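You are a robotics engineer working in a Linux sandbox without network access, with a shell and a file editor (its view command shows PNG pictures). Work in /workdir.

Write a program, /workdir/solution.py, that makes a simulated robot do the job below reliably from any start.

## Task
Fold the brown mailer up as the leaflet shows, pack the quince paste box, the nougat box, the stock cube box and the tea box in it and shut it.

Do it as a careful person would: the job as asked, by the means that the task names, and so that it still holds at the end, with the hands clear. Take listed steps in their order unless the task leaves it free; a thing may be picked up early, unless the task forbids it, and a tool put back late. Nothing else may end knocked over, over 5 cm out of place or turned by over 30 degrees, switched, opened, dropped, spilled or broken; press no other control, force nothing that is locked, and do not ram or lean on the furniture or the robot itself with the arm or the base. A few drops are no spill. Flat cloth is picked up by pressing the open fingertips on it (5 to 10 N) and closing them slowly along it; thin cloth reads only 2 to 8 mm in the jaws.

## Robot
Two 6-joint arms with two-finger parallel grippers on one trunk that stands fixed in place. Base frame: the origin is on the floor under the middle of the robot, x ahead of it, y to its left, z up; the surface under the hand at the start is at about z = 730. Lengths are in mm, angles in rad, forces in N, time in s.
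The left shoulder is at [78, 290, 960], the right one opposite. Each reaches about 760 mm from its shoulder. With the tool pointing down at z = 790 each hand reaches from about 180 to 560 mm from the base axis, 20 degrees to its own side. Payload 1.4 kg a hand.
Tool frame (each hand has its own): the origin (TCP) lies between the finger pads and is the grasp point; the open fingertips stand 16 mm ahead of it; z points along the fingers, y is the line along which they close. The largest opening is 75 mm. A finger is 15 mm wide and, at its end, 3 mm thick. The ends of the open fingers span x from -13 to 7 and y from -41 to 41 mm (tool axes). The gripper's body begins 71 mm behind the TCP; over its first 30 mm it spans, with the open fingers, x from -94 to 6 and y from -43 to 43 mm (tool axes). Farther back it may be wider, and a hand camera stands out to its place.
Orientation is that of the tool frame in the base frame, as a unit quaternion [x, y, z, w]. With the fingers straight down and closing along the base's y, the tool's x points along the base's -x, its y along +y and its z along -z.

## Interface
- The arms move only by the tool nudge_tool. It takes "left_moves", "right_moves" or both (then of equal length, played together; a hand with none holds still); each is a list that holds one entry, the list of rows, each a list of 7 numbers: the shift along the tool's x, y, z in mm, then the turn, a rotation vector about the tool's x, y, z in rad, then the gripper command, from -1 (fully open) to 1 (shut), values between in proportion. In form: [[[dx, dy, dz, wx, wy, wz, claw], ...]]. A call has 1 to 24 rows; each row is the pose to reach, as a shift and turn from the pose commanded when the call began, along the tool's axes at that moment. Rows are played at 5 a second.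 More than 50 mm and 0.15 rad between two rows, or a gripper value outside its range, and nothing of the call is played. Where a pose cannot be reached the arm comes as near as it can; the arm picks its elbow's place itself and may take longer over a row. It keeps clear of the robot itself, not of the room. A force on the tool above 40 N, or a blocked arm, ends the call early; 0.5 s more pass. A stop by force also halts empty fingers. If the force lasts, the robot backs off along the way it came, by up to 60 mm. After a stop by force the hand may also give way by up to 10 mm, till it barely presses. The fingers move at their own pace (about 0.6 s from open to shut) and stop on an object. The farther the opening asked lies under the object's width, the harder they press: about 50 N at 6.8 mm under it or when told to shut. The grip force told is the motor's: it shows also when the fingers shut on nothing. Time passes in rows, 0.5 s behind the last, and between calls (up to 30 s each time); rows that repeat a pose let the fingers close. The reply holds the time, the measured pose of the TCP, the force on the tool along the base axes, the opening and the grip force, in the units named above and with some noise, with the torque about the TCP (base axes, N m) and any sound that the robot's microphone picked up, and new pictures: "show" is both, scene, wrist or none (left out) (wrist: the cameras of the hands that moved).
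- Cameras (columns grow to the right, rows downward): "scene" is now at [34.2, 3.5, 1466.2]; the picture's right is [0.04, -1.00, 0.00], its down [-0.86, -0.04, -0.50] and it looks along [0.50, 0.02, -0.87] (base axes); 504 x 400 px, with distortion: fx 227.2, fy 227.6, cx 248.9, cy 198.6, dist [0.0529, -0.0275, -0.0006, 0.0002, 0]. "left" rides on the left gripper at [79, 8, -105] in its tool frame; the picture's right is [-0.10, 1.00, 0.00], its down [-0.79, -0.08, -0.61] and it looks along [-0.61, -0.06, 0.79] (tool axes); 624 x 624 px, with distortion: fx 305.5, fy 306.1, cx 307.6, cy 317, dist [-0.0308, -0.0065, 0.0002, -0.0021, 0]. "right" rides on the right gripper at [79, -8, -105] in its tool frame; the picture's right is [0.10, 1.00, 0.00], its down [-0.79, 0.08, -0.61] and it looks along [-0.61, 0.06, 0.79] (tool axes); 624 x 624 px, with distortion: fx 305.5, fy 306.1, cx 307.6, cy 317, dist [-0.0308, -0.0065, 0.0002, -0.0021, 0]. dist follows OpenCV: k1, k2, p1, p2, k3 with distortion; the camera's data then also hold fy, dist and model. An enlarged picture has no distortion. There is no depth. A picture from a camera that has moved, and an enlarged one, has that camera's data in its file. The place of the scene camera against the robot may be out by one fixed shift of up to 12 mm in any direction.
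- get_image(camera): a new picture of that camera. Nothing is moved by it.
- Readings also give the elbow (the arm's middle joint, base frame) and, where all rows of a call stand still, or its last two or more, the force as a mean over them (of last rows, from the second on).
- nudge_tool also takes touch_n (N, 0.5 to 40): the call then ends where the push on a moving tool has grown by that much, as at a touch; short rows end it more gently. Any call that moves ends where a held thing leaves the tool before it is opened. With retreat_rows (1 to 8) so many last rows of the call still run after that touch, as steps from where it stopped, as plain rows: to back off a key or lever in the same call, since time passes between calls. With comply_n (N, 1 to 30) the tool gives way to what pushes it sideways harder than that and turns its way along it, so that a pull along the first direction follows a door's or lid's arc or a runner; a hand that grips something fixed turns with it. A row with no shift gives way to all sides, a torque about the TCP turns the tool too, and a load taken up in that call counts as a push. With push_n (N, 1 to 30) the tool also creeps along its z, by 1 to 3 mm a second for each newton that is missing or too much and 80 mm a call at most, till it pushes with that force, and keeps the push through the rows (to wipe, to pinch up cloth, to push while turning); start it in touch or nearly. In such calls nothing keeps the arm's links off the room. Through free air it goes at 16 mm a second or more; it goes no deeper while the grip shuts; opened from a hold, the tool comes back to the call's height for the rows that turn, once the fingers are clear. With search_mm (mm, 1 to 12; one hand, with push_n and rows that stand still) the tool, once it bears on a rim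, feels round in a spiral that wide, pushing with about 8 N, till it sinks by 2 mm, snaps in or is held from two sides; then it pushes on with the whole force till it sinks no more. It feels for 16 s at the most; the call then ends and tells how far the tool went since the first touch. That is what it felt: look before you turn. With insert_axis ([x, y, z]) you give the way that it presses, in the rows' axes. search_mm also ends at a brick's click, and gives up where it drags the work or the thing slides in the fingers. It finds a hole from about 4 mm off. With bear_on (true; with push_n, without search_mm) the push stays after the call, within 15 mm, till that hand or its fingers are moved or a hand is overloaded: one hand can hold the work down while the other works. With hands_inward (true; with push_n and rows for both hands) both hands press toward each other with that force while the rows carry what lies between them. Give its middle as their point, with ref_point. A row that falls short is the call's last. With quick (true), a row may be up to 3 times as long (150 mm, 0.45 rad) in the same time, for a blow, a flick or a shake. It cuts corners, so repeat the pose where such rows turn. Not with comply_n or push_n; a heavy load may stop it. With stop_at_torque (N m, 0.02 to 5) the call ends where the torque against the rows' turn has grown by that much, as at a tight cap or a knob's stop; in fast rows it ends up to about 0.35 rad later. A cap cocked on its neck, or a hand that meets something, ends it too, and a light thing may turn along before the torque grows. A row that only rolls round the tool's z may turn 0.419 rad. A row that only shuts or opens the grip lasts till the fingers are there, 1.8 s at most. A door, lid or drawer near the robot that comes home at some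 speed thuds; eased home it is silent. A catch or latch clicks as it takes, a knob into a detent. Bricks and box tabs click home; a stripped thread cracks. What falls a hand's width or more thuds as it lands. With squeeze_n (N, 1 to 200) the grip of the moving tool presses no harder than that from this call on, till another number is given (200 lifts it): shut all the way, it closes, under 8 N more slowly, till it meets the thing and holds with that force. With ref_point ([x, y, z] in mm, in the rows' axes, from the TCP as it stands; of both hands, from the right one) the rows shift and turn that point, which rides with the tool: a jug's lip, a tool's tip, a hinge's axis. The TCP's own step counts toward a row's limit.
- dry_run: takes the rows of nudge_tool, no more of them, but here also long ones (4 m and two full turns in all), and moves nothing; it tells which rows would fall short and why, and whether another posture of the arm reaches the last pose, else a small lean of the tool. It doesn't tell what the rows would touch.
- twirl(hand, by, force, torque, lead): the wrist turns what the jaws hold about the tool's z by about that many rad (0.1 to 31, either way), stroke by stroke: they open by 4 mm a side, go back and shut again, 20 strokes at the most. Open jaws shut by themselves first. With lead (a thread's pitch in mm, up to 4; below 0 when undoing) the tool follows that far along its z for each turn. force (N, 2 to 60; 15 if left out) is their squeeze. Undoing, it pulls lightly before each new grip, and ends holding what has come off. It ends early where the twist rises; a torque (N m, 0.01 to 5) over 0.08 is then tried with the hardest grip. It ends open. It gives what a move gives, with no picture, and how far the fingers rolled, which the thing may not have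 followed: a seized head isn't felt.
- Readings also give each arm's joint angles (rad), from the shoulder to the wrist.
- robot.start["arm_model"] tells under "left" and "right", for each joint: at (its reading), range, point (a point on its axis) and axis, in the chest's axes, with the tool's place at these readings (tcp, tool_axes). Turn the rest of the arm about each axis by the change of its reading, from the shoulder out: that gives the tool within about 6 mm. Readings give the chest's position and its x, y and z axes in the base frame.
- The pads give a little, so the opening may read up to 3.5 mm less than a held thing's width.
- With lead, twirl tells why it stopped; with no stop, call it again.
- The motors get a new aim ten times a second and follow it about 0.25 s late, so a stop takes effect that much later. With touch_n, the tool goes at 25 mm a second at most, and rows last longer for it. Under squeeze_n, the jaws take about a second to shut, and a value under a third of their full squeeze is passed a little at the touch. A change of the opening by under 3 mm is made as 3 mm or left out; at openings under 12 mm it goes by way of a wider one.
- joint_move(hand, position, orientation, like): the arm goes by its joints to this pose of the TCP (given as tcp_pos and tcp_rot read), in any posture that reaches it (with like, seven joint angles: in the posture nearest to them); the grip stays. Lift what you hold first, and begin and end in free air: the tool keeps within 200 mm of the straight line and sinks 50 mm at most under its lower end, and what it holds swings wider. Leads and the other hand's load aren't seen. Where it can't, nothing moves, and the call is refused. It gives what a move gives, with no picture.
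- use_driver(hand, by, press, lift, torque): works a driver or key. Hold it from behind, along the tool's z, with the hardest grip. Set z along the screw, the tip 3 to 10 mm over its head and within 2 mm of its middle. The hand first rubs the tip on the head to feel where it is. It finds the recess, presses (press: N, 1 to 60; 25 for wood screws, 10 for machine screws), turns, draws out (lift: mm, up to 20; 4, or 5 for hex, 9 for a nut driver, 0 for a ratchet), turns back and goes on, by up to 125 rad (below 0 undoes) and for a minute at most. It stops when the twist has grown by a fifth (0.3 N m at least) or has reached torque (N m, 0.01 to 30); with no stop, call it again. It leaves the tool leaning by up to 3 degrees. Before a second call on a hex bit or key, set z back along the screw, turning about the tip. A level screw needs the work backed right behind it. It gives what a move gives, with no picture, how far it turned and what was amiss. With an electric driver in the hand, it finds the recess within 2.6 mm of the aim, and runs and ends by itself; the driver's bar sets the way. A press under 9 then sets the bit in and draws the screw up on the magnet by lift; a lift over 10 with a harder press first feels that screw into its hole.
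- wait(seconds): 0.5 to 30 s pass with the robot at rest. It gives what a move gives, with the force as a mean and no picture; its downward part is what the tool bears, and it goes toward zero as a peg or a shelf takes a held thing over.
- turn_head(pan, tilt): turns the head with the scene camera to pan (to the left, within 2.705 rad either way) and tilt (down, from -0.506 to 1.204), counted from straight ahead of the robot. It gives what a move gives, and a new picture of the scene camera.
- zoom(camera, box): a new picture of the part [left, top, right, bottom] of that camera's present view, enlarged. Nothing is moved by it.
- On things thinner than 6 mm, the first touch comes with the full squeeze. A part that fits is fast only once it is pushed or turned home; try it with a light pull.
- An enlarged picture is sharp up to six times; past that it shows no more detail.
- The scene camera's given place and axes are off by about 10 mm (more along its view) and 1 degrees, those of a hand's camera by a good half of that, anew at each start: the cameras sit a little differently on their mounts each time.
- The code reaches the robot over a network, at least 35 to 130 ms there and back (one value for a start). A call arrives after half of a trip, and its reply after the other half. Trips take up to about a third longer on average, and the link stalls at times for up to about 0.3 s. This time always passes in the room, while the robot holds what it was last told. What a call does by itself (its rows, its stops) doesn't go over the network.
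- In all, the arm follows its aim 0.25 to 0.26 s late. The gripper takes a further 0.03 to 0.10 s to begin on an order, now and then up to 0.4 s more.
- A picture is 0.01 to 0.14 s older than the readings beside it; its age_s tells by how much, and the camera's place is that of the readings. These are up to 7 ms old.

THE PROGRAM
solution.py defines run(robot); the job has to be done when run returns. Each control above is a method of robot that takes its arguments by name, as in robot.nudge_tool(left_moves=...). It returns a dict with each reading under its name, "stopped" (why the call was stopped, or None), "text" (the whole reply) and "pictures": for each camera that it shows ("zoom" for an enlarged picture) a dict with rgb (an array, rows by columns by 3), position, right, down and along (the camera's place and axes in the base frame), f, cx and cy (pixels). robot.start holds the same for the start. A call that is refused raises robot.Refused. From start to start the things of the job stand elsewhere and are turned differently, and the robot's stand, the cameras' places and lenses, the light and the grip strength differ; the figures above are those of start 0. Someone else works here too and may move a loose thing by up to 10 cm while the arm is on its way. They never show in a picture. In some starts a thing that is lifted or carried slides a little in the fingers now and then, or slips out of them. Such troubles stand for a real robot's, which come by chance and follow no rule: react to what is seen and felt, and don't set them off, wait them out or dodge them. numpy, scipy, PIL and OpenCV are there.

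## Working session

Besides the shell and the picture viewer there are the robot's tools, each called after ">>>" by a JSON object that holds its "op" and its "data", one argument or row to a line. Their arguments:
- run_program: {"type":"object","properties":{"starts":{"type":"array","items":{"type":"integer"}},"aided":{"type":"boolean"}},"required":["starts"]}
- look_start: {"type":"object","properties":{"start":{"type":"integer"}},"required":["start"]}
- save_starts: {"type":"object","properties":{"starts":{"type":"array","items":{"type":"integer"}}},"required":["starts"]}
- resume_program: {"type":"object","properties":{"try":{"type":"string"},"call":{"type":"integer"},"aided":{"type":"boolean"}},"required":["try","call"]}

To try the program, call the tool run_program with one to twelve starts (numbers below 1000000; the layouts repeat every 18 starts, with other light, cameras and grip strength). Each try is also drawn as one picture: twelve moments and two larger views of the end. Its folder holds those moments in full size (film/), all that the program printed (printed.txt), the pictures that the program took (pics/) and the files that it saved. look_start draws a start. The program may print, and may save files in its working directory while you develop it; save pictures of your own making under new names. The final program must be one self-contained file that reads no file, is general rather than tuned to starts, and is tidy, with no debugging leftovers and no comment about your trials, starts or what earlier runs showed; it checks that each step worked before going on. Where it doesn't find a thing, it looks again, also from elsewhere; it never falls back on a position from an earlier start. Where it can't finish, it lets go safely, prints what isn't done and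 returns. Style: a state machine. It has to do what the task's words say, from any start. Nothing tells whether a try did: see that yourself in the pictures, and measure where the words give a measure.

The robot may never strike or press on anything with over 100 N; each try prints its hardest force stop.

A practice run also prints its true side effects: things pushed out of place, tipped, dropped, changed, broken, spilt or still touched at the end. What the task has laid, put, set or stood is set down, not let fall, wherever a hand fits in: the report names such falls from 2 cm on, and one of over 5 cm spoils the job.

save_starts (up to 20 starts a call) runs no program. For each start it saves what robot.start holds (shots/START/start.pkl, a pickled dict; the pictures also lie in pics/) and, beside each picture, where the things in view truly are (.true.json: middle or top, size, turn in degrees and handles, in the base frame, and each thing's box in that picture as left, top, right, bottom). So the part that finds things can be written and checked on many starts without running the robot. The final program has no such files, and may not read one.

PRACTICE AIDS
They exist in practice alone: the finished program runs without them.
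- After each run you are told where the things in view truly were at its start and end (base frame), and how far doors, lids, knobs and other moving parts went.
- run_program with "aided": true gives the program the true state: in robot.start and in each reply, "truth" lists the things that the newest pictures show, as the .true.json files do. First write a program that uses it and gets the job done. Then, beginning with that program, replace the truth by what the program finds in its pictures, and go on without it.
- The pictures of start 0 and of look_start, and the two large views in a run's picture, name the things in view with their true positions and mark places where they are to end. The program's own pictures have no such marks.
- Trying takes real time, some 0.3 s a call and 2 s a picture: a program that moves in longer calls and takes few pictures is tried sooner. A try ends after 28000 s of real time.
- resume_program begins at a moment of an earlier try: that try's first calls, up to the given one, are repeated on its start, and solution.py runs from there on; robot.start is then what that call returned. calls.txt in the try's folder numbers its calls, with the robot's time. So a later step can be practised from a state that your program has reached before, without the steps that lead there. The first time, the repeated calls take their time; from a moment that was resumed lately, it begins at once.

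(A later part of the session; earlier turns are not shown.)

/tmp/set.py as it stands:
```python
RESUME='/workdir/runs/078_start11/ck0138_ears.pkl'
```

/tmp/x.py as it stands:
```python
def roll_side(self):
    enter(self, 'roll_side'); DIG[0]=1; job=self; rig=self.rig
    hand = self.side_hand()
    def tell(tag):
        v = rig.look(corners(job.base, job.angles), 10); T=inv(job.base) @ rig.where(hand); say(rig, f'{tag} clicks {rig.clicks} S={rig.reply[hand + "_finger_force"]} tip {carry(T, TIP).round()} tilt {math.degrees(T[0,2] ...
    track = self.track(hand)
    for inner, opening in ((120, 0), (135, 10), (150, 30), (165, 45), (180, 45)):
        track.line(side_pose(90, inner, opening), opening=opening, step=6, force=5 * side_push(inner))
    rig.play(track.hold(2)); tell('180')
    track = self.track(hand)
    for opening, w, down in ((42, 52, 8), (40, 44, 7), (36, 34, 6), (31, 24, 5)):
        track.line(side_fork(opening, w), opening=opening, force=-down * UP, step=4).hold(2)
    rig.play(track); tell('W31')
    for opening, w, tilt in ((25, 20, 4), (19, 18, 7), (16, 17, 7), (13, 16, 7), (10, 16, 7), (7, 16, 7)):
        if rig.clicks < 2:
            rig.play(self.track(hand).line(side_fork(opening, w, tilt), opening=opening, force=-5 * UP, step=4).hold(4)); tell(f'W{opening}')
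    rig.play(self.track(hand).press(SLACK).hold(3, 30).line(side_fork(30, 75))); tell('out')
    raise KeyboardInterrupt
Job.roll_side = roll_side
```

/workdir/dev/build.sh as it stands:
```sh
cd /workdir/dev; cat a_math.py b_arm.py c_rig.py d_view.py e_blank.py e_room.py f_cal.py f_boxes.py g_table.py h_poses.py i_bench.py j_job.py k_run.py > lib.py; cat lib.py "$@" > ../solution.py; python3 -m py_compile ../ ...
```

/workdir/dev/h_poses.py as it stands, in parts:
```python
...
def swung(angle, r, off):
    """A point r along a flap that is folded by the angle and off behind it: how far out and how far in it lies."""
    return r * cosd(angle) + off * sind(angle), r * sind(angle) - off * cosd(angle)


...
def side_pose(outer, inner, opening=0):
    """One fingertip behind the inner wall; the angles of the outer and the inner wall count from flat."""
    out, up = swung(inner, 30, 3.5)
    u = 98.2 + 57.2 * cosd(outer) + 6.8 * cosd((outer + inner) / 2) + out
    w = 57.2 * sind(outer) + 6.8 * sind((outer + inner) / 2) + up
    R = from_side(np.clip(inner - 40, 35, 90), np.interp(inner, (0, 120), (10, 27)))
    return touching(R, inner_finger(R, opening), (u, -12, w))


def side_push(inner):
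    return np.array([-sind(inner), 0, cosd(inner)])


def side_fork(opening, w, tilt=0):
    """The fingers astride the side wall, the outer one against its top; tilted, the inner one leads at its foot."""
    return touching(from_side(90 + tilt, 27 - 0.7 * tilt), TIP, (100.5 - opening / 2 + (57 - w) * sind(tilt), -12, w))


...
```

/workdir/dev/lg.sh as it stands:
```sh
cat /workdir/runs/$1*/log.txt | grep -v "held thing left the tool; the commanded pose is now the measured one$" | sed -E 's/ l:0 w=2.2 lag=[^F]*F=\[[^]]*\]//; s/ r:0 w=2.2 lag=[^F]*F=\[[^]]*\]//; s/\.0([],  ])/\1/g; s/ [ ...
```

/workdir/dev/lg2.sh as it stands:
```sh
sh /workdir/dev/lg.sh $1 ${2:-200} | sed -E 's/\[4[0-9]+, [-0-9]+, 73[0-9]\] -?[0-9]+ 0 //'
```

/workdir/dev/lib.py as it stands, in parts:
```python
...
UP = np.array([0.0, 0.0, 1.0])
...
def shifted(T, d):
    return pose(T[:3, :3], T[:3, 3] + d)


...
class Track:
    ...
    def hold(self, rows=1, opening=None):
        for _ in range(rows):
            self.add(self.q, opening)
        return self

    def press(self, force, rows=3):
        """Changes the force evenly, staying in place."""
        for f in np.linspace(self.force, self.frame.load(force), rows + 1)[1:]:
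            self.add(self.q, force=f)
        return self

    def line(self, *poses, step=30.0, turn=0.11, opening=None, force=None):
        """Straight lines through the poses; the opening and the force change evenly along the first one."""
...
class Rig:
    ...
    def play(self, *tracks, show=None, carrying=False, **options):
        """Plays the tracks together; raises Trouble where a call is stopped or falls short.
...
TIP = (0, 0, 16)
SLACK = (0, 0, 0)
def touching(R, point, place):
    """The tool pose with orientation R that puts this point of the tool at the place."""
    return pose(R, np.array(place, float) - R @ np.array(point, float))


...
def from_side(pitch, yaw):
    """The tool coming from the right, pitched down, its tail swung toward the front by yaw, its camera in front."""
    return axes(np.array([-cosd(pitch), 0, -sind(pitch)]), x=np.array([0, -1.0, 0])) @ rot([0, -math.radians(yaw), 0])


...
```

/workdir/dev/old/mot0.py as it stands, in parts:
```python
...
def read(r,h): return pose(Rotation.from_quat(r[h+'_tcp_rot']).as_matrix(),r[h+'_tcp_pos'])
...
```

```bash
cd /workdir/dev; sh lg2.sh 086 | tail -32
```

```text
[149]   fold_ear r:27 w=0 lag=[ 2 -2 -2] F=[-1 -2  0]
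[150]   approach r:4 w=0 lag=[0 0 0] F=[ 0  2 -2]
[152]   fold_ear r:27 w=0 lag=[ 1  1 -2] F=[-1  1 -2]
[153]   locate [427.   -0.4] turn 0.5 d=2.4 share=0.83 back=76 lid=2 | true [419, -1, 733] -89 2 back=76 front=91 Rbe=80 Rfe=85
== raise_side call 153 t=315 cpu=1
[154]   raise_side l:5 w=2.2 lag=[-2  0 -4] F=[ 0  1 -2] r:9 w=0 lag=[ 2  0 -1] F=[ 0 -1  1]
[155]   raise_side r:6 w=0 lag=[ 3 -3 -3] F=[ 2  2 -1]
[156]   raise_side l:9 w=2.2 lag=[-4 -5 -4] F=[ 0  1 13] r:4 w=0 lag=[ 4  0 -4] F=[ 2  1 -2]
[157]   raise_side r:15 w=0 lag=[-1 -3  0] F=[ 1  1 -1]
[158]   raise_side l:2 w=2.2 lag=[-4 -4 -4] F=[-1 -1 12] r:0 w=0 lag=[-1 -3  0] F=[ 1  0 -1]
[159]   locate [426.6   4.3] turn 1.2 d=5.1 share=0.79 back=75 lid=3 | true [419, 5, 733] -88 2 front=88 Rbe=89 Rfe=89 Rinner=5 Router=88 Rtop=6
== roll_side call 159 t=326 cpu=1
[160]   roll_side r:13 w=44.9 lag=[-3 -2 -4] F=[-2  1  4]
[161] 180 clicks 0 S=1 tip [ 84. -14.  61.] tilt -1.1 front=86.9 Rbe=88.9 Rfe=89.2 Rinner=15.1 Router=87.1 Rtop=79.4
[162]   roll_side r:21 w=31.2 lag=[  1 -12 -10] F=[-2  1  3]
[163] W31 clicks 0 S=0.6 tip [ 86. -24.  14.] tilt 0.1 back=82.8 front=86.6 Rbe=89.2 Rfe=89.3 Rinner=74 Router=88.5 Rtop=82.9
[164]   roll_side r:6 w=25.3 lag=[  0 -12 -10] F=[ 1 -3  3]
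[165] W25 clicks 0 S=0.4 tip [ 90. -25.  10.] tilt 3.2 back=83.1 front=86.6 Rbe=89.3 Rfe=89.4 Rinner=82.8 Router=88.8 Rtop=83.4
[167]   roll_side r:6 w=18.7 lag=[ -2 -11  -7] F=[ 0 -2  3]
[168] W19 clicks 0 S=4.6 tip [ 93. -23.  10.] tilt 5.4 back=82.8 front=86.6 Rbe=91.1 Rfe=91.8 Rinner=102.2 Router=90.5 Rtop=70.4
[169]   roll_side r:5 w=16.5 lag=[ -2 -10  -7] F=[-1 -1  4]
[170] W16 clicks 0 S=4.7 tip [ 95. -23.  10.] tilt 5.6 back=82.8 front=86.6 Rbe=90.6 Rfe=91.6 Rinner=106.7 Router=90.5 Rtop=68.7
[172]   roll_side r:5 w=12.8 lag=[ -2 -10  -8] F=[-1  0  2]
[173] W13 clicks 0 S=1.8 tip [ 97. -22.   8.] tilt 5.5 back=82.8 front=86.7 Rbe=90 Rfe=89.9 Rinner=108.6 Router=90.4 Rtop=71.5
[174]   roll_side r:5 w=11.4 lag=[-3 -9 -8] F=[-2 -2  3]
[175] W10 clicks 0 S=10.5 tip [ 97. -22.   8.] tilt 5.3 back=82.8 front=86.7 Rbe=90 Rfe=90 Rinner=108.7 Router=90.4 Rtop=71.4
[176]   roll_side r:5 w=9.9 lag=[-6 -9 -8] F=[ 0 -1  4]
[177] W7 clicks 0 S=24 tip [ 96. -22.   7.] tilt 4.2 back=82.8 front=86.7 Rbe=90 Rfe=90 Rinner=108.9 Router=90.5 Rtop=71.2
[178]   roll_side r:9 w=29.9 lag=[ 1  0 -5] F=[-3  5 -1]
[179] out clicks 0 S=0.1 tip [ 86. -12.  70.] tilt 0.2 front=86.9 Rbe=89.5 Rfe=89.5 Rinner=108 Router=89.8 Rtop=70.9
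[180] END front=86.9 Rbe=89.5 Rfe=89.5 Rinner=108 Router=89.8 Rtop=70.9
time 349.8
```

```bash
cd /workdir/dev; python3 - <<'E'
s=open('h_poses.py').read()
s=s.replace("out, up = swung(inner, 30, 3.5)","out, up = swung(inner, np.interp(outer, (20, 70), (30, 16)), 3.5)")
open('h_poses.py','w').write(s)
s=open('/tmp/x.py').read()
a=s.index("    track = self.track(hand)\n    for inner"); b=s.index("    for opening, w, tilt in ((25")
s=s[:a]+'''    tell('start')
    track = self.track(hand)
    for inner, opening in ((120, 0), (135, 10), (150, 24), (165, 36), (180, 36)):
        track.line(side_pose(90, inner, opening), opening=opening, step=6, force=7.5 * side_push(inner))
        if inner in (135, 180): rig.play(track.hold(2)); tell(f'{inner}'); track = self.track(hand)
    for opening, w, down, clear in ((36, 53, 10, 8), (33, 46, 9, 4), (29, 36, 7, 0), (28, 26, 5, 0)):
        rig.play(self.track(hand).line(shifted(side_fork(opening, w), clear * U), opening=opening, force=-down * UP, step=4).hold(2)); tell(f'w{w}')
'''+s[b:]
open('/tmp/x.py','w').write(s)
E
ls ../runs/086_start11/ck*; echo "RESUME='/workdir/runs/086_start11/ck0153_raise_side.pkl'" > /tmp/set.py; sh build.sh z_dev.py /tmp/set.py /tmp/x.py
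```

```text
../runs/086_start11/ck0138_ears.pkl
../runs/086_start11/ck0153_raise_side.pkl
../runs/086_start11/ck0159_roll_side.pkl
```

>>> {"op": "resume_program", "data": {
  "try": "086_start11",
  "call": 153,
  "aided": true
}}

```text
start 11: the program ran to its end; ended at 353 s after 38 calls; force stops 0; side effects: ob box front is still touched; picture: runs/087_start11/film.png
truly, at the start (base frame, mm): brown mailer middle [392.0, 9.0, 731.0], turned -80.0 degrees; quince paste box middle [584.0, 423.0, 739.0], turned 153.0 degrees; brown mailer inside top [396.0, 10.0, 733.0], turned -80.0 degrees; nougat box middle [426.0, -305.0, 739.0], turned -129.0 degrees; stock cube box middle [591.0, 259.0, 739.0], turned -99.0 degrees; tea box middle [580.0, -180.0, 739.0], turned -139.0 degrees; brown mailer left inner wall middle [360.0, 197.0, 731.0], turned to 0.0 degrees (shut 90.0, open 0.0); brown mailer left wall top middle [365.0, 166.0, 731.0], turned to 0.0 degrees (shut 90.0, open 0.0); brown mailer left outer wall middle [370.0, 135.0, 731.0], turned to -0.0 degrees (shut 90.0, open 0.0); brown mailer left front ear middle [289.0, 113.0, 731.0], turned to -0.0 degrees (shut 90.0, open 0.0); brown mailer left back ear middle [454.0, 142.0, 731.0], turned to 0.0 degrees (shut 90.0, open 0.0); brown mailer right front ear middle [330.0, -123.0, 731.0], turned to -0.0 degrees (shut 90.0, open 0.0); brown mailer front wall middle [309.0, -5.0, 731.0], turned to 0.0 degrees (shut 90.0, open 0.0); brown mailer right outer wall middle [414.0, -116.0, 731.0], turned to -0.0 degrees (shut 90.0, open 0.0); brown mailer left lid wing middle [541.0, 145.0, 731.0], turned to 0.0 degrees (shut 90.0, open 0.0); brown mailer right wall top middle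 [419.0, -147.0, 731.0], turned to 0.0 degrees (shut 90.0, open 0.0)
truly, at the end (base frame, mm): brown mailer middle [420.0, 5.0, 732.0], turned -88.0 degrees; quince paste box middle [324.0, 433.0, 739.0], turned -180.0 degrees; brown mailer inside top [424.0, 5.0, 733.0], turned -88.0 degrees; stock cube box middle [448.0, 434.0, 739.0], turned 179.0 degrees; tea box middle [326.0, -438.0, 739.0], turned -179.0 degrees; brown mailer right inner wall middle [423.0, -100.0, 789.0], turned to 63.9 degrees (shut 90.0, open 0.0); brown mailer right front ear middle [389.0, -93.0, 760.0], turned to 85.1 degrees (shut 90.0, open 0.0); brown mailer right wall top middle [424.0, -128.0, 780.0], turned to 51.2 degrees (shut 90.0, open 0.0); brown mailer left front ear middle [358.0, 123.0, 759.0], turned to 0.0 degrees (shut 90.0, open 0.0); brown mailer front wall middle [362.0, 3.0, 760.0], turned to 86.6 degrees (shut 90.0, open 0.0); brown mailer right outer wall middle [423.0, -111.0, 754.0], turned to 51.9 degrees (shut 90.0, open 0.0); brown mailer right back ear middle [459.0, -93.0, 762.0], turned to 81.0 degrees (shut 90.0, open 0.0); brown mailer left outer wall middle [416.0, 132.0, 732.0], turned to 0.6 degrees (shut 90.0, open 0.0); brown mailer right lid wing middle [495.0, -101.0, 844.0], turned to -1.4 degrees (shut 90.0, open 0.0); brown mailer left wall top middle [415.0, 164.0, 732.0], turned to -0.0 degrees (shut 90.0, open 0.0); brown mailer lid middle [491.0, 7.0, 843.0], turned to -0.7 degrees (shut 90.0, open 0.0)
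truly, parts that move: brown mailer left inner wall turns from 90 (shut) to 0 (open) degrees: 0 at the start, 0 to 0 on the way, -0 at the end; brown mailer left wall top turns from 90 (shut) to 0 (open) degrees: 0 at the start, 0 to 0 on the way, -0 at the end; brown mailer left outer wall turns from 90 (shut) to 0 (open) degrees: -0 at the start, -0 to 0.7 on the way, 0.6 at the end; brown mailer left front ear turns from 90 (shut) to 0 (open) degrees: -0 at the start, -0 to -0 on the way, 0 at the end; brown mailer left back ear turns from 90 (shut) to 0 (open) degrees: 0 at the start, -72.7 to 0 on the way, -57.6 at the end; brown mailer right front ear turns from 90 (shut) to 0 (open) degrees: -0 at the start, -0 to 98 on the way, 85.1 at the end; brown mailer front wall turns from 90 (shut) to 0 (open) degrees: 0 at the start, 0 to 90.9 on the way, 86.6 at the end; brown mailer right outer wall turns from 90 (shut) to 0 (open) degrees: -0 at the start, -0 to 90.7 on the way, 51.9 at the end
```

```bash
cd /workdir/dev; sh lg2.sh 087 | tail -34
```

```text
[156]   raise_side l:9 w=2.2 lag=[-4 -5 -4] F=[ 0  1 14] r:4 w=0 lag=[ 4  0 -3] F=[ 2  1 -2]
[157]   raise_side r:15 w=0 lag=[ 0 -2  0] F=[ 1  0 -1]
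[158]   raise_side l:2 w=2.2 lag=[-4 -4 -4] F=[ 0  0 12] r:0 w=0 lag=[ 0 -2  0] F=[ 1  0 -1]
[161]   locate [426.5  -0.5] turn 1 d=1.2 share=0.59 back=70 lid=10 | true [419, 4, 733] -88 2 front=88 Rbe=88 Rfe=89 Rinner=3 Router=87 Rtop=4
== roll_side call 161 t=326 cpu=1
[162] start clicks 0 S=39.3 tip [ 97. -14.  79.] tilt -22.9 [419, 4, 733] -88 2 front=88.3 Rbe=88.5 Rfe=89.2 Rinner=3.4 Router=86.8 Rtop=4.4
[163]   roll_side r:7 w=9.5 lag=[-11  -3  -2] F=[ 4 -1  4]
[164] 135 clicks 0 S=0 tip [ 82. -15.  75.] tilt -2.5 [419, 5, 733] -88 1 front=87.8 Rbe=92.6 Rfe=98 Rinner=11.3 Router=90.7 Rtop=40.6
[165]   roll_side r:5 w=36.1 lag=[ 0 -2 -4] F=[-1  1  6]
[166] 180 clicks 0 S=0.2 tip [ 97. -14.  60.] tilt -0.3 front=86.9 Rbe=88.2 Rfe=88.8 Rinner=13.5 Router=83.9 Rtop=84.7
[167]   roll_side r:6 w=35.9 lag=[-1 -3  1] F=[ 0 -1 11]
[168] w53 clicks 0 S=0 tip [ 89. -15.  54.] tilt -0.7 front=86.6 Rbe=99.3 Rfe=90.1 Rinner=36.1 Router=90.5 Rtop=78.3
[169]   roll_side r:4 w=33 lag=[  0  -8 -12] F=[-1  0  3]
[170] w46 clicks 0 S=0.5 tip [ 88. -21.  33.] tilt 0.1 front=86.7 Rbe=89.2 Rfe=89.3 Rinner=62.8 Router=88.5 Rtop=89.3
[171]   roll_side r:5 w=30.1 lag=[ -1 -12 -11] F=[-1 -1  2]
[172] w36 clicks 0 S=1.1 tip [ 85. -24.  24.] tilt -0.1 front=86.7 Rbe=89.3 Rfe=89.4 Rinner=67.4 Router=88.7 Rtop=90
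[173]   roll_side r:5 w=27.5 lag=[ -2 -10  -9] F=[-1  1  2]
[174] w26 clicks 0 S=0.9 tip [ 85. -23.  17.] tilt -0.4 back=84 front=86.7 Rbe=89.3 Rfe=89.4 Rinner=69.9 Router=88.8 Rtop=90.3
[175]   roll_side r:6 w=24.9 lag=[ -6 -10  -5] F=[ 2 -2  2]
[176] W25 clicks 0 S=2.5 tip [ 85. -23.  14.] tilt 1.8 back=84.1 front=86.7 Rbe=89.3 Rfe=89.4 Rinner=72.8 Router=88.9 Rtop=90.3
[178]   roll_side r:6 w=19.1 lag=[-7 -9 -3] F=[ 1 -4  5]
[179] W19 clicks 0 S=3.9 tip [ 88. -22.  14.] tilt 4.8 back=82.8 front=86.6 Rbe=89.6 Rfe=89.5 Rinner=98.6 Router=89.7 Rtop=73.0
[180]   roll_side r:5 w=16.3 lag=[-8 -8 -4] F=[-1 -1  7]
[181] W16 clicks 0 S=6.1 tip [ 89. -21.  13.] tilt 4.6 back=82.8 front=86.6 Rbe=90.8 Rfe=92 Rinner=104.3 Router=90.5 Rtop=69.5
[183]   roll_side r:5 w=13 lag=[-7 -8 -4] F=[-2 -1  4]
[184] W13 clicks 0 S=3.3 tip [ 92. -20.  11.] tilt 4.7 back=82.8 front=86.6 Rbe=90 Rfe=90 Rinner=109.7 Router=90.4 Rtop=68.7
[185]   roll_side r:5 w=10.8 lag=[-8 -7 -5] F=[-2 -2  4]
[186] W10 clicks 0 S=9.6 tip [ 92. -20.  11.] tilt 4.3 back=82.8 front=86.5 Rbe=90 Rfe=90 Rinner=110.7 Router=90.4 Rtop=69.3
[187]   roll_side r:5 w=9.9 lag=[-10  -7  -5] F=[-1 -1  4]
[188] W7 clicks 0 S=22 tip [ 91. -19.  11.] tilt 3.9 back=82.8 front=86.5 Rbe=90 Rfe=90 Rinner=110.7 Router=90.4 Rtop=69.3
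[189]   roll_side r:9 w=29.7 lag=[ 0 -2 -5] F=[-1  3 -2]
[190] out clicks 0 S=0.1 tip [ 85. -14.  70.] tilt 0.1 front=86.6 Rbe=81 Rfe=85.1 Rinner=63.9 Router=51.9 Rtop=51.2
[191] END front=86.6 Rbe=81 Rfe=85.1 Rinner=63.9 Router=51.9 Rtop=51.2
time 353.1
```

```bash
cd /workdir/dev; python3 - <<'E'
s=open('/tmp/x.py').read()
a=s.index("    tell('start')"); b=s.index("    rig.play(self.track(hand).press(SLACK)")
s=s[:a]+'''    track = self.track(hand)
    for inner, opening in ((120, 0), (135, 10), (150, 24), (165, 36), (180, 36)):
        track.line(side_pose(90, inner, opening), opening=opening, step=6, force=7.5 * side_push(inner))
    track.hold(1)
    for opening, w, down, clear in ((36, 53, 10, 8), (33, 46, 9, 4), (29, 36, 6, 0)):
        track.line(shifted(side_fork(opening, w), clear * U), opening=opening, force=-down * UP, step=4).hold(2)
    rig.play(track); tell('w36')
    for opening, w, tilt in ((22, 30, 4), (16, 28, 7), (10, 28, 7)):
        rig.play(self.track(hand).line(side_fork(opening, w, tilt), opening=opening, force=SLACK, step=4).hold(3)); tell(f'W{opening}')
    for F in (8, 14, 20, 26):
        if rig.clicks < 2:
            rig.play(self.track(hand).press((0, 0.15 * F, -F), 2).hold(1)); tell(f'F{F}')
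'''+s[b:]
open('/tmp/x.py','w').write(s)
E
echo "RESUME='/workdir/runs/087_start11/ck0161_roll_side.pkl'" > /tmp/set.py; sh build.sh z_dev.py /tmp/set.py /tmp/x.py
```

```text
(no output)
```

>>> {"op": "resume_program", "data": {
  "try": "087_start11",
  "call": 161,
  "aided": true
}}

```text
start 11: the program ran to its end; ended at 348 s after 21 calls; force stops 0; side effects: ob box front is still touched; picture: runs/088_start11/film.png
truly, at the start (base frame, mm): brown mailer middle [392.0, 9.0, 731.0], turned -80.0 degrees; quince paste box middle [584.0, 423.0, 739.0], turned 153.0 degrees; brown mailer inside top [396.0, 10.0, 733.0], turned -80.0 degrees; nougat box middle [426.0, -305.0, 739.0], turned -129.0 degrees; stock cube box middle [591.0, 259.0, 739.0], turned -99.0 degrees; tea box middle [580.0, -180.0, 739.0], turned -139.0 degrees; brown mailer left inner wall middle [360.0, 197.0, 731.0], turned to 0.0 degrees (shut 90.0, open 0.0); brown mailer left wall top middle [365.0, 166.0, 731.0], turned to 0.0 degrees (shut 90.0, open 0.0); brown mailer left outer wall middle [370.0, 135.0, 731.0], turned to -0.0 degrees (shut 90.0, open 0.0); brown mailer left front ear middle [289.0, 113.0, 731.0], turned to -0.0 degrees (shut 90.0, open 0.0); brown mailer left back ear middle [454.0, 142.0, 731.0], turned to 0.0 degrees (shut 90.0, open 0.0); brown mailer right front ear middle [330.0, -123.0, 731.0], turned to -0.0 degrees (shut 90.0, open 0.0); brown mailer front wall middle [309.0, -5.0, 731.0], turned to 0.0 degrees (shut 90.0, open 0.0); brown mailer right outer wall middle [414.0, -116.0, 731.0], turned to -0.0 degrees (shut 90.0, open 0.0); brown mailer left lid wing middle [541.0, 145.0, 731.0], turned to 0.0 degrees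 (shut 90.0, open 0.0); brown mailer right wall top middle [419.0, -147.0, 731.0], turned to 0.0 degrees (shut 90.0, open 0.0)
truly, at the end (base frame, mm): brown mailer middle [423.0, 6.0, 732.0], turned -88.0 degrees; quince paste box middle [324.0, 433.0, 739.0], turned -180.0 degrees; brown mailer inside top [427.0, 6.0, 733.0], turned -88.0 degrees; nougat box middle [466.0, -437.0, 739.0], turned -179.0 degrees; tea box middle [326.0, -438.0, 739.0], turned -179.0 degrees; brown mailer right inner wall middle [428.0, -99.0, 789.0], turned to 66.5 degrees (shut 90.0, open 0.0); brown mailer right front ear middle [394.0, -92.0, 760.0], turned to 85.1 degrees (shut 90.0, open 0.0); brown mailer left front ear middle [360.0, 123.0, 759.0], turned to 0.0 degrees (shut 90.0, open 0.0); brown mailer right wall top middle [429.0, -127.0, 780.0], turned to 48.9 degrees (shut 90.0, open 0.0); brown mailer front wall middle [365.0, 4.0, 760.0], turned to 86.3 degrees (shut 90.0, open 0.0); brown mailer right outer wall middle [428.0, -110.0, 754.0], turned to 51.9 degrees (shut 90.0, open 0.0); brown mailer right back ear middle [463.0, -91.0, 762.0], turned to 81.0 degrees (shut 90.0, open 0.0); brown mailer left outer wall middle [418.0, 133.0, 732.0], turned to 0.6 degrees (shut 90.0, open 0.0); brown mailer right lid wing middle [500.0, -99.0, 843.0], turned to -1.4 degrees (shut 90.0, open 0.0); brown mailer left wall top middle [417.0, 165.0, 732.0], turned to -0.0 degrees (shut 90.0, open 0.0); brown mailer back wall middle [483.0, 9.0, 760.0], turned to 82.6 degrees (shut 90.0, open 0.0)
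truly, parts that move: brown mailer left inner wall turns from 90 (shut) to 0 (open) degrees: 0 at the start, 0 to 0 on the way, -0 at the end; brown mailer left wall top turns from 90 (shut) to 0 (open) degrees: 0 at the start, 0 to 0 on the way, -0 at the end; brown mailer left outer wall turns from 90 (shut) to 0 (open) degrees: -0 at the start, -0 to 0.7 on the way, 0.6 at the end; brown mailer left front ear turns from 90 (shut) to 0 (open) degrees: -0 at the start, -0 to -0 on the way, 0 at the end; brown mailer left back ear turns from 90 (shut) to 0 (open) degrees: 0 at the start, -57.6 to 0 on the way, -57.6 at the end; brown mailer right front ear turns from 90 (shut) to 0 (open) degrees: -0 at the start, -0 to 90 on the way, 85.1 at the end; brown mailer front wall turns from 90 (shut) to 0 (open) degrees: 0 at the start, 0 to 90.9 on the way, 86.3 at the end; brown mailer right outer wall turns from 90 (shut) to 0 (open) degrees: -0 at the start, -0 to 90.4 on the way, 51.9 at the end
```

```bash
cd /workdir/dev; sh lg2.sh 088 | tail -34
```

```text
== roll_side call 161 t=0 cpu=1
[162]   roll_side r:24 w=30.8 lag=[ -1 -12 -11] F=[ 0 -2  2]
[163] w36 clicks 0 S=0.1 tip [ 85. -25.  25.] tilt -0.1 back=84.2 front=86.7 Rbe=89.3 Rfe=89.4 Rinner=64.3 Router=88.7 Rtop=91.2
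[164]   roll_side r:5 w=22.4 lag=[ -5 -10  -4] F=[ 2 -2  0]
[165] W22 clicks 0 S=3.6 tip [ 86. -23.  26.] tilt 2.4 back=84.4 front=86.7 Rbe=89.4 Rfe=89.4 Rinner=70.8 Router=88.9 Rtop=91.7
[167]   roll_side r:5 w=16.3 lag=[-6 -7 -1] F=[ 2 -5  2]
[168] W16 clicks 0 S=3 tip [ 90. -20.  27.] tilt 5.1 back=82.7 front=86.4 Rbe=89.4 Rfe=89.4 Rinner=101.7 Router=89.4 Rtop=71.8
[170]   roll_side r:4 w=8.8 lag=[-10  -5   0] F=[ 3 -3  0]
[171] W10 clicks 0 S=52.8 tip [ 88. -18.  28.] tilt 3 back=82.8 front=86.3 Rbe=90 Rfe=89.9 Rinner=114.6 Router=90.4 Rtop=65.2
[172]   roll_side r:3 w=9 lag=[-10  -6  -2] F=[ 0  0 11]
[173] F8 clicks 0 S=53.5 tip [ 88. -19.  26.] tilt 2.9 back=82.8 front=86.3 Rbe=90 Rfe=89.9 Rinner=114.4 Router=90.4 Rtop=65.4
[174]   roll_side r:3 w=9 lag=[-8 -6 -3] F=[ 1 -1 15]
[175] F14 clicks 0 S=53.5 tip [ 90. -19.  25.] tilt 3 back=82.8 front=86.2 Rbe=90 Rfe=89.9 Rinner=114.5 Router=90.4 Rtop=65.4
[176]   roll_side r:3 w=9 lag=[-9 -7 -4] F=[ 2 -3 20]
[177] F20 clicks 0 S=53.4 tip [ 89. -20.  24.] tilt 3 back=82.8 front=86.2 Rbe=90 Rfe=89.9 Rinner=114.4 Router=90.4 Rtop=65.4
[178]   roll_side r:3 w=9 lag=[-8 -7 -5] F=[ 3 -5 27]
[179] F26 clicks 0 S=53.3 tip [ 90. -20.  23.] tilt 3.2 back=82.8 front=86.2 Rbe=90 Rfe=90 Rinner=114.3 Router=90.4 Rtop=65.6
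[180]   roll_side r:8 w=29.9 lag=[-1 -2 -5] F=[-1  3 -2]
[181] out clicks 0 S=0.1 tip [ 85. -14.  70.] tilt 0.5 back=82.6 front=86.3 Rbe=81 Rfe=85.2 Rinner=66.5 Router=51.9 Rtop=48.9
[182] END back=82.6 front=86.3 Rbe=81 Rfe=85.1 Rinner=66.5 Router=51.9 Rtop=48.9
time 348.1
```

```bash
cd /workdir/dev; python3 - <<'E'
s=open('/tmp/x.py').read()
a=s.index("    for opening, w, tilt in ((22"); b=s.index("    raise KeyboardInterrupt")
s=s[:a]+'''    for opening, w, tilt in ((25, 22, 3), (22, 17, 5), (19, 17, 5)):
        rig.play(self.track(hand).line(side_fork(opening, w, tilt), opening=opening, force=SLACK, step=4).hold(2)); tell(f'W{opening}')
    rig.play(self.track(hand).hold(1, 0).line(side_fork(13, 17, 5), step=2).hold(6), squeeze_n=13); tell('shut')
    for F in (8, 14, 20):
        if rig.clicks < 2:
            rig.play(self.track(hand).press((0, 0.15 * F, -F), 2).hold(1)); tell(f'F{F}')
    rig.play(self.track(hand).press(SLACK).hold(3, 30).line(side_fork(26, 75)), squeeze_n=200); tell('out')
    def top(w): return touching(from_side(90, 27), TIP, (91.5, -5, w))
    if rig.clicks < 2:
        rig.play(self.track(hand).line(top(68), opening=0).hold(4)); tell('over')
        for F in (6, 12, 20):
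            rig.play(self.track(hand).line(top(60), step=3, force=-F * UP).hold(1)); tell(f'top{F}')
        rig.play(self.track(hand).press(SLACK).line(top(80))); tell('off')
'''+s[b:]
open('/tmp/x.py','w').write(s)
E
sh build.sh z_dev.py /tmp/set.py /tmp/x.py
```

```text
(no output)
```

>>> {"op": "resume_program", "data": {
  "try": "087_start11",
  "call": 161,
  "aided": true
}}

```text
start 11: the program ran to its end; ended at 354 s after 29 calls; force stops 0; side effects: ob box front is still touched; picture: runs/089_start11/film.png
truly, at the start (base frame, mm): brown mailer middle [392.0, 9.0, 731.0], turned -80.0 degrees; quince paste box middle [584.0, 423.0, 739.0], turned 153.0 degrees; brown mailer inside top [396.0, 10.0, 733.0], turned -80.0 degrees; nougat box middle [426.0, -305.0, 739.0], turned -129.0 degrees; stock cube box middle [591.0, 259.0, 739.0], turned -99.0 degrees; tea box middle [580.0, -180.0, 739.0], turned -139.0 degrees; brown mailer left inner wall middle [360.0, 197.0, 731.0], turned to 0.0 degrees (shut 90.0, open 0.0); brown mailer left wall top middle [365.0, 166.0, 731.0], turned to 0.0 degrees (shut 90.0, open 0.0); brown mailer left outer wall middle [370.0, 135.0, 731.0], turned to -0.0 degrees (shut 90.0, open 0.0); brown mailer left front ear middle [289.0, 113.0, 731.0], turned to -0.0 degrees (shut 90.0, open 0.0); brown mailer left back ear middle [454.0, 142.0, 731.0], turned to 0.0 degrees (shut 90.0, open 0.0); brown mailer right front ear middle [330.0, -123.0, 731.0], turned to -0.0 degrees (shut 90.0, open 0.0); brown mailer front wall middle [309.0, -5.0, 731.0], turned to 0.0 degrees (shut 90.0, open 0.0); brown mailer right outer wall middle [414.0, -116.0, 731.0], turned to -0.0 degrees (shut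 90.0, open 0.0); brown mailer left lid wing middle [541.0, 145.0, 731.0], turned to 0.0 degrees (shut 90.0, open 0.0); brown mailer right wall top middle [419.0, -147.0, 731.0], turned to 0.0 degrees (shut 90.0, open 0.0)
truly, at the end (base frame, mm): brown mailer middle [419.0, 4.0, 732.0], turned -88.0 degrees; quince paste box middle [324.0, 433.0, 739.0], turned -180.0 degrees; brown mailer inside top [423.0, 5.0, 733.0], turned -88.0 degrees; tea box middle [326.0, -438.0, 739.0], turned -179.0 degrees; brown mailer right inner wall middle [422.0, -112.0, 789.0], turned to 60.4 degrees (shut 90.0, open 0.0); brown mailer left front ear middle [358.0, 123.0, 759.0], turned to 0.0 degrees (shut 90.0, open 0.0); brown mailer front wall middle [361.0, 3.0, 760.0], turned to 86.8 degrees (shut 90.0, open 0.0); brown mailer right front ear middle [388.0, -94.0, 760.0], turned to 85.0 degrees (shut 90.0, open 0.0); brown mailer right wall top middle [423.0, -137.0, 772.0], turned to 50.8 degrees (shut 90.0, open 0.0); brown mailer right outer wall middle [422.0, -116.0, 750.0], turned to 40.7 degrees (shut 90.0, open 0.0); brown mailer right back ear middle [458.0, -94.0, 762.0], turned to 78.4 degrees (shut 90.0, open 0.0); brown mailer right lid wing middle [494.0, -101.0, 844.0], turned to -1.4 degrees (shut 90.0, open 0.0); brown mailer left outer wall middle [415.0, 131.0, 732.0], turned to 0.6 degrees (shut 90.0, open 0.0); brown mailer left wall top middle [415.0, 163.0, 732.0], turned to -0.0 degrees (shut 90.0, open 0.0); brown mailer lid middle [491.0, 6.0, 843.0], turned to -0.6 degrees (shut 90.0, open 0.0); brown mailer back wall middle [479.0, 6.0, 760.0], turned to 82.5 degrees (shut 90.0, open 0.0)
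truly, parts that move: brown mailer left inner wall turns from 90 (shut) to 0 (open) degrees: 0 at the start, 0 to 0 on the way, 0 at the end; brown mailer left wall top turns from 90 (shut) to 0 (open) degrees: 0 at the start, 0 to 0 on the way, -0 at the end; brown mailer left outer wall turns from 90 (shut) to 0 (open) degrees: -0 at the start, -0 to 0.6 on the way, 0.6 at the end; brown mailer left front ear turns from 90 (shut) to 0 (open) degrees: -0 at the start, -0 to -0 on the way, 0 at the end; brown mailer left back ear turns from 90 (shut) to 0 (open) degrees: 0 at the start, 0 to 0 on the way, 0 at the end; brown mailer right front ear turns from 90 (shut) to 0 (open) degrees: -0 at the start, -0 to 91.4 on the way, 85 at the end; brown mailer front wall turns from 90 (shut) to 0 (open) degrees: 0 at the start, 0 to 88.3 on the way, 86.8 at the end; brown mailer right outer wall turns from 90 (shut) to 0 (open) degrees: -0 at the start, -0 to 90.5 on the way, 40.7 at the end
```

```bash
cd /workdir/dev; sh lg2.sh 089 | tail -34
```

```text
== roll_side call 161 t=0 cpu=1
[162]   roll_side r:24 w=27.9 lag=[ -1 -13 -11] F=[-1 -1  2]
[163] w36 clicks 0 S=0.2 tip [ 85. -26.  25.] tilt -0.3 back=83.8 front=86.7 Rbe=89.3 Rfe=89.3 Rinner=68.6 Router=88.6 Rtop=89
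[164]   roll_side r:6 w=25.3 lag=[-5 -8  0] F=[ 1 -3  1]
[165] W25 clicks 0 S=1.6 tip [ 85. -20.  21.] tilt 1.6 back=83.9 front=86.7 Rbe=89.3 Rfe=89.4 Rinner=70.9 Router=88.8 Rtop=89.6
[166]   roll_side r:4 w=22.4 lag=[-7 -7  4] F=[ 1 -3  4]
[167] W22 clicks 0 S=4 tip [ 85. -19.  21.] tilt 2.9 back=83.9 front=86.7 Rbe=90.9 Rfe=90 Rinner=78.1 Router=90.4 Rtop=85.1
[168]   roll_side r:3 w=20 lag=[-8 -6  4] F=[-2 -2  5]
[169] W19 clicks 0 S=5.3 tip [ 86. -18.  21.] tilt 2.9 back=83.4 front=86.6 Rbe=90.9 Rfe=91.3 Rinner=87.5 Router=90.5 Rtop=78.8
[170]   roll_side r:9 w=17.4 lag=[-9 -5  4] F=[-2  1  4]
[171] shut clicks 0 S=9.1 tip [ 87. -18.  21.] tilt 2.5 back=83.1 front=86.6 Rbe=90.8 Rfe=90.1 Rinner=95.4 Router=90.4 Rtop=74
[172]   roll_side r:3 w=16.7 lag=[-9 -6  3] F=[-2 -2 12]
[173] F8 clicks 0 S=9.6 tip [ 88. -19.  20.] tilt 2.4 back=83 front=86.5 Rbe=90.8 Rfe=90.1 Rinner=96.7 Router=90.4 Rtop=73.3
[174]   roll_side r:3 w=16.5 lag=[-9 -6 -3] F=[-1 -1 12]
[175] F14 clicks 0 S=8.7 tip [ 88. -19.  14.] tilt 2.5 back=82.9 front=86.5 Rbe=90.7 Rfe=90.1 Rinner=99.8 Router=90.4 Rtop=71.7
[176]   roll_side r:3 w=13.4 lag=[ -7  -9 -14] F=[-1  0 14]
[177] F20 clicks 0 S=8.1 tip [ 90. -21.   2.] tilt 2.4 back=82.8 front=86.6 Rbe=90 Rfe=90 Rinner=107.6 Router=90.4 Rtop=68.6
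[178]   roll_side r:8 w=29.9 lag=[-2 -2 -3] F=[-3  3 -2]
[179] out clicks 0 S=0.2 tip [ 86. -15.  72.] tilt -0.1 front=86.8 Rbe=80.9 Rfe=85.3 Rinner=60.5 Router=51.8 Rtop=50.8
[180]   roll_side r:5 w=0 lag=[ 0 -1  1] F=[ 1 -3  0]
[181] over clicks 0 S=40.5 tip [92. -6. 69.] tilt -0.1 front=86.8 Rbe=80.3 Rfe=85 Rinner=63 Router=41.1 Rtop=52.5
[182]   roll_side r:4 w=0 lag=[ 1 -4  2] F=[ 0 -1 10]
[183] top6 clicks 0 S=41 tip [93. -9. 62.] tilt 0 back=82.8 front=86.7 Rbe=79.9 Rfe=85 Rinner=65.9 Router=40.8 Rtop=54.5
[184]   roll_side r:2 w=0 lag=[ 1 -5  1] F=[-1  0 14]
[185] top12 clicks 0 S=40.8 tip [ 93. -10.  61.] tilt -0 back=83.1 front=86.7 Rbe=79.8 Rfe=85 Rinner=66.2 Router=40.5 Rtop=54.5
[186]   roll_side r:2 w=0 lag=[ 4 -9 -3] F=[-1  1 21]
[187] top20 clicks 0 S=40.1 tip [ 96. -14.  57.] tilt 0.1 back=83.6 front=86.7 Rbe=78.1 Rfe=85 Rinner=67.4 Router=39.5 Rtop=53.6
[188]   roll_side r:4 w=0 lag=[ 2 -2 -5] F=[ 0  0 -1]
[189] off clicks 0 S=40.8 tip [93. -7. 75.] tilt 0.6 front=86.8 Rbe=78.4 Rfe=85 Rinner=60.4 Router=40.7 Rtop=50.8
[190] END front=86.8 Rbe=78.4 Rfe=85 Rinner=60.4 Router=40.7 Rtop=50.8
time 353.6
```

```bash
cd /workdir/dev; python3 - <<'E'
s=open('/tmp/x.py').read()
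a=s.index("    for opening, w, tilt in ((25"); b=s.index("    rig.play(self.track(hand).press(SLACK).hold(3, 30)")
s=s[:a]+'''    for opening, w, tilt in ((25, 22, 4), (22, 17, 7), (19, 16, 7), (16, 16, 7), (13, 16, 7), (10, 16, 7), (7, 16, 7)):
        rig.play(self.track(hand).line(side_fork(opening, w, tilt), opening=opening, force=SLACK, step=8).hold(2))
        if opening < 17: tell(f'W{opening}')
    F = 22
    rig.play(self.track(hand).press((0, 0.15 * F, -F), 3).hold(1)); tell(f'F{F}')
    for opening in (10, 13):
        if rig.clicks < 2:
            rig.play(self.track(hand).hold(4, opening)); tell(f'W{opening}')
'''+s[b:].replace(', squeeze_n=200','')
open('/tmp/x.py','w').write(s)
E
sh build.sh z_dev.py /tmp/set.py /tmp/x.py
```

```text
(no output)
```

>>> {"op": "resume_program", "data": {
  "try": "087_start11",
  "call": 161,
  "aided": true
}}

```text
start 11: the program ran to its end; ended at 359 s after 33 calls; force stops 0; side effects: ob box front is still touched; picture: runs/090_start11/film.png
truly, at the start (base frame, mm): brown mailer middle [392.0, 9.0, 731.0], turned -80.0 degrees; quince paste box middle [584.0, 423.0, 739.0], turned 153.0 degrees; brown mailer inside top [396.0, 10.0, 733.0], turned -80.0 degrees; nougat box middle [426.0, -305.0, 739.0], turned -129.0 degrees; stock cube box middle [591.0, 259.0, 739.0], turned -99.0 degrees; tea box middle [580.0, -180.0, 739.0], turned -139.0 degrees; brown mailer left inner wall middle [360.0, 197.0, 731.0], turned to 0.0 degrees (shut 90.0, open 0.0); brown mailer left wall top middle [365.0, 166.0, 731.0], turned to 0.0 degrees (shut 90.0, open 0.0); brown mailer left outer wall middle [370.0, 135.0, 731.0], turned to -0.0 degrees (shut 90.0, open 0.0); brown mailer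 left front ear middle [289.0, 113.0, 731.0], turned to -0.0 degrees (shut 90.0, open 0.0); brown mailer left back ear middle [454.0, 142.0, 731.0], turned to 0.0 degrees (shut 90.0, open 0.0); brown mailer right front ear middle [330.0, -123.0, 731.0], turned to -0.0 degrees (shut 90.0, open 0.0); brown mailer front wall middle [309.0, -5.0, 731.0], turned to 0.0 degrees (shut 90.0, open 0.0); brown mailer right outer wall middle [414.0, -116.0, 731.0], turned to -0.0 degrees (shut 90.0, open 0.0); brown mailer left lid wing middle [541.0, 145.0, 731.0], turned to 0.0 degrees (shut 90.0, open 0.0); brown mailer right wall top middle [419.0, -147.0, 731.0], turned to 0.0 degrees (shut 90.0, open 0.0)
truly, at the end (base frame, mm): brown mailer middle [421.0, 4.0, 731.0], turned -88.0 degrees; quince paste box middle [324.0, 433.0, 739.0], turned -180.0 degrees; brown mailer inside top [425.0, 4.0, 733.0], turned -88.0 degrees; tea box middle [326.0, -438.0, 739.0], turned -179.0 degrees; brown mailer right wall top middle [425.0, -91.0, 789.0], turned to 76.2 degrees (shut 90.0, open 0.0); brown mailer left front ear middle [359.0, 122.0, 759.0], turned to 0.0 degrees (shut 90.0, open 0.0); brown mailer front wall middle [363.0, 2.0, 760.0], turned to 86.3 degrees (shut 90.0, open 0.0); brown mailer right inner wall middle [424.0, -87.0, 762.0], turned to 102.8 degrees (shut 90.0, open 0.0); brown mailer right outer wall middle [425.0, -94.0, 760.0], turned to 89.6 degrees (shut 90.0, open 0.0); brown mailer right front ear middle [391.0, -92.0, 760.0], turned to 89.5 degrees (shut 90.0, open 0.0); brown mailer right back ear middle [460.0, -90.0, 762.0], turned to 89.5 degrees (shut 90.0, open 0.0); brown mailer right lid wing middle [496.0, -101.0, 844.0], turned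 to -1.4 degrees (shut 90.0, open 0.0); brown mailer left outer wall middle [417.0, 131.0, 732.0], turned to 0.6 degrees (shut 90.0, open 0.0); brown mailer left wall top middle [416.0, 163.0, 732.0], turned to -0.0 degrees (shut 90.0, open 0.0); brown mailer lid middle [492.0, 7.0, 843.0], turned to -0.7 degrees (shut 90.0, open 0.0); brown mailer back wall middle [481.0, 6.0, 760.0], turned to 83.0 degrees (shut 90.0, open 0.0)
truly, parts that move: brown mailer left inner wall turns from 90 (shut) to 0 (open) degrees: 0 at the start, 0 to 0 on the way, 0 at the end; brown mailer left wall top turns from 90 (shut) to 0 (open) degrees: 0 at the start, 0 to 0 on the way, -0 at the end; brown mailer left outer wall turns from 90 (shut) to 0 (open) degrees: -0 at the start, -0 to 0.6 on the way, 0.6 at the end; brown mailer left front ear turns from 90 (shut) to 0 (open) degrees: -0 at the start, -0 to -0 on the way, 0 at the end; brown mailer left back ear turns from 90 (shut) to 0 (open) degrees: 0 at the start, 0 to 0 on the way, 0 at the end; brown mailer right front ear turns from 90 (shut) to 0 (open) degrees: -0 at the start, -0 to 90.2 on the way, 89.5 at the end; brown mailer front wall turns from 90 (shut) to 0 (open) degrees: 0 at the start, 0 to 88.3 on the way, 86.3 at the end; brown mailer right outer wall turns from 90 (shut) to 0 (open) degrees: -0 at the start, -0 to 90.4 on the way, 89.6 at the end
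```

```bash
cd /workdir/dev; sh lg2.sh 090 | tail -34
```

```text
== roll_side call 161 t=0 cpu=0
[162]   roll_side r:24 w=30.8 lag=[ -1 -12 -11] F=[ 0 -2  2]
[163] w36 clicks 0 S=0.1 tip [ 85. -25.  25.] tilt -0.1 back=84.2 front=86.7 Rbe=89.3 Rfe=89.4 Rinner=64.3 Router=88.7 Rtop=91.2
[164]   roll_side r:4 w=24.2 lag=[-5 -7  0] F=[ 2 -3  2]
[165]   roll_side r:3 w=22.7 lag=[-9 -5  5] F=[ 2 -3  4]
[167]   roll_side r:3 w=18.9 lag=[-5  0  1] F=[ 1 -3  2]
[168]   roll_side r:3 w=16.5 lag=[-5  0  1] F=[-2  0  1]
[169] W16 clicks 0 S=0.4 tip [ 92. -12.  17.] tilt 5.2 back=82.8 front=86.2 Rbe=89.5 Rfe=89.5 Rinner=106.6 Router=89.6 Rtop=69.8
[170]   roll_side r:3 w=13 lag=[-7  1  1] F=[-3  1  1]
[171] W13 clicks 0 S=3.3 tip [ 92. -11.  17.] tilt 5.1 back=82.8 front=86.2 Rbe=90 Rfe=90 Rinner=109.6 Router=90.4 Rtop=68.7
[172]   roll_side r:3 w=11.2 lag=[-8  1  1] F=[-2  1  1]
[173] W10 clicks 0 S=6.8 tip [ 92. -11.  17.] tilt 5 back=82.8 front=86.2 Rbe=90 Rfe=90 Rinner=110.7 Router=90.4 Rtop=69.3
[174]   roll_side r:3 w=10.3 lag=[-9  1  1] F=[-1 -1  2]
[175] W7 clicks 0 S=21.1 tip [ 92. -11.  17.] tilt 4.6 back=82.8 front=86.2 Rbe=90 Rfe=90 Rinner=110.9 Router=90.4 Rtop=69.1
[176]   roll_side r:4 w=9.9 lag=[-9  0 -5] F=[ 0 -2 20]
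[177] F22 clicks 0 S=18.1 tip [ 92. -13.  11.] tilt 3.5 back=82.9 front=86.2 Rbe=90 Rfe=90 Rinner=105.4 Router=90.4 Rtop=74.8
[178]   roll_side r:4 w=10.6 lag=[ -9  -3 -14] F=[-2  0 16]
[179] W10 clicks 0 S=5.5 tip [ 92. -16.   2.] tilt 3.5 back=83.1 front=86.2 Rbe=90.4 Rfe=90 Rinner=103.5 Router=90.4 Rtop=76.3
[180]   roll_side r:4 w=13.6 lag=[ -8  -4 -14] F=[-2  0 18]
[181] W13 clicks 0 S=0.1 tip [ 93. -16.   2.] tilt 3.8 back=83.1 front=86.2 Rbe=89.5 Rfe=89.5 Rinner=103.4 Router=89.7 Rtop=76.4
[182]   roll_side r:8 w=29.7 lag=[ 0  0 -3] F=[-1  2 -1]
[183] out clicks 0 S=0.1 tip [ 88. -12.  72.] tilt 0.4 front=86.3 Rbe=89.5 Rfe=89.5 Rinner=102.9 Router=89.6 Rtop=76.2
[184]   roll_side r:5 w=0 lag=[ 2 -1  0] F=[ 0 -2  0]
[185] over clicks 0 S=40.8 tip [94. -6. 68.] tilt 0.5 front=86.3 Rbe=89.5 Rfe=89.5 Rinner=102.9 Router=89.6 Rtop=76.2
[186]   roll_side r:4 w=0 lag=[ 5 -8 -2] F=[0 0 8]
[187] top6 clicks 0 S=40.6 tip [ 97. -13.  58.] tilt 0.8 back=83 front=86.3 Rbe=89.5 Rfe=89.5 Rinner=102.9 Router=89.6 Rtop=76.2
[188]   roll_side r:2 w=0 lag=[ 5 -9 -3] F=[ 0  0 12]
[189] top12 clicks 0 S=40.9 tip [ 96. -15.  57.] tilt 0.8 back=83 front=86.3 Rbe=89.5 Rfe=89.5 Rinner=102.9 Router=89.6 Rtop=76.2
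[190]   roll_side r:2 w=0 lag=[  6 -12  -4] F=[ 0  1 20]
[191] top20 clicks 0 S=40.5 tip [ 98. -17.  55.] tilt 0.9 back=83 front=86.3 Rbe=89.5 Rfe=89.5 Rinner=102.9 Router=89.6 Rtop=76.2
[192]   roll_side r:4 w=0 lag=[ 4 -2 -1] F=[ 0  0 -2]
[193] off clicks 0 S=41.1 tip [96. -7. 79.] tilt 0.6 front=86.3 Rbe=89.5 Rfe=89.5 Rinner=102.8 Router=89.6 Rtop=76.2
[194] END front=86.3 Rbe=89.5 Rfe=89.5 Rinner=102.8 Router=89.6 Rtop=76.2
time 358.8
```

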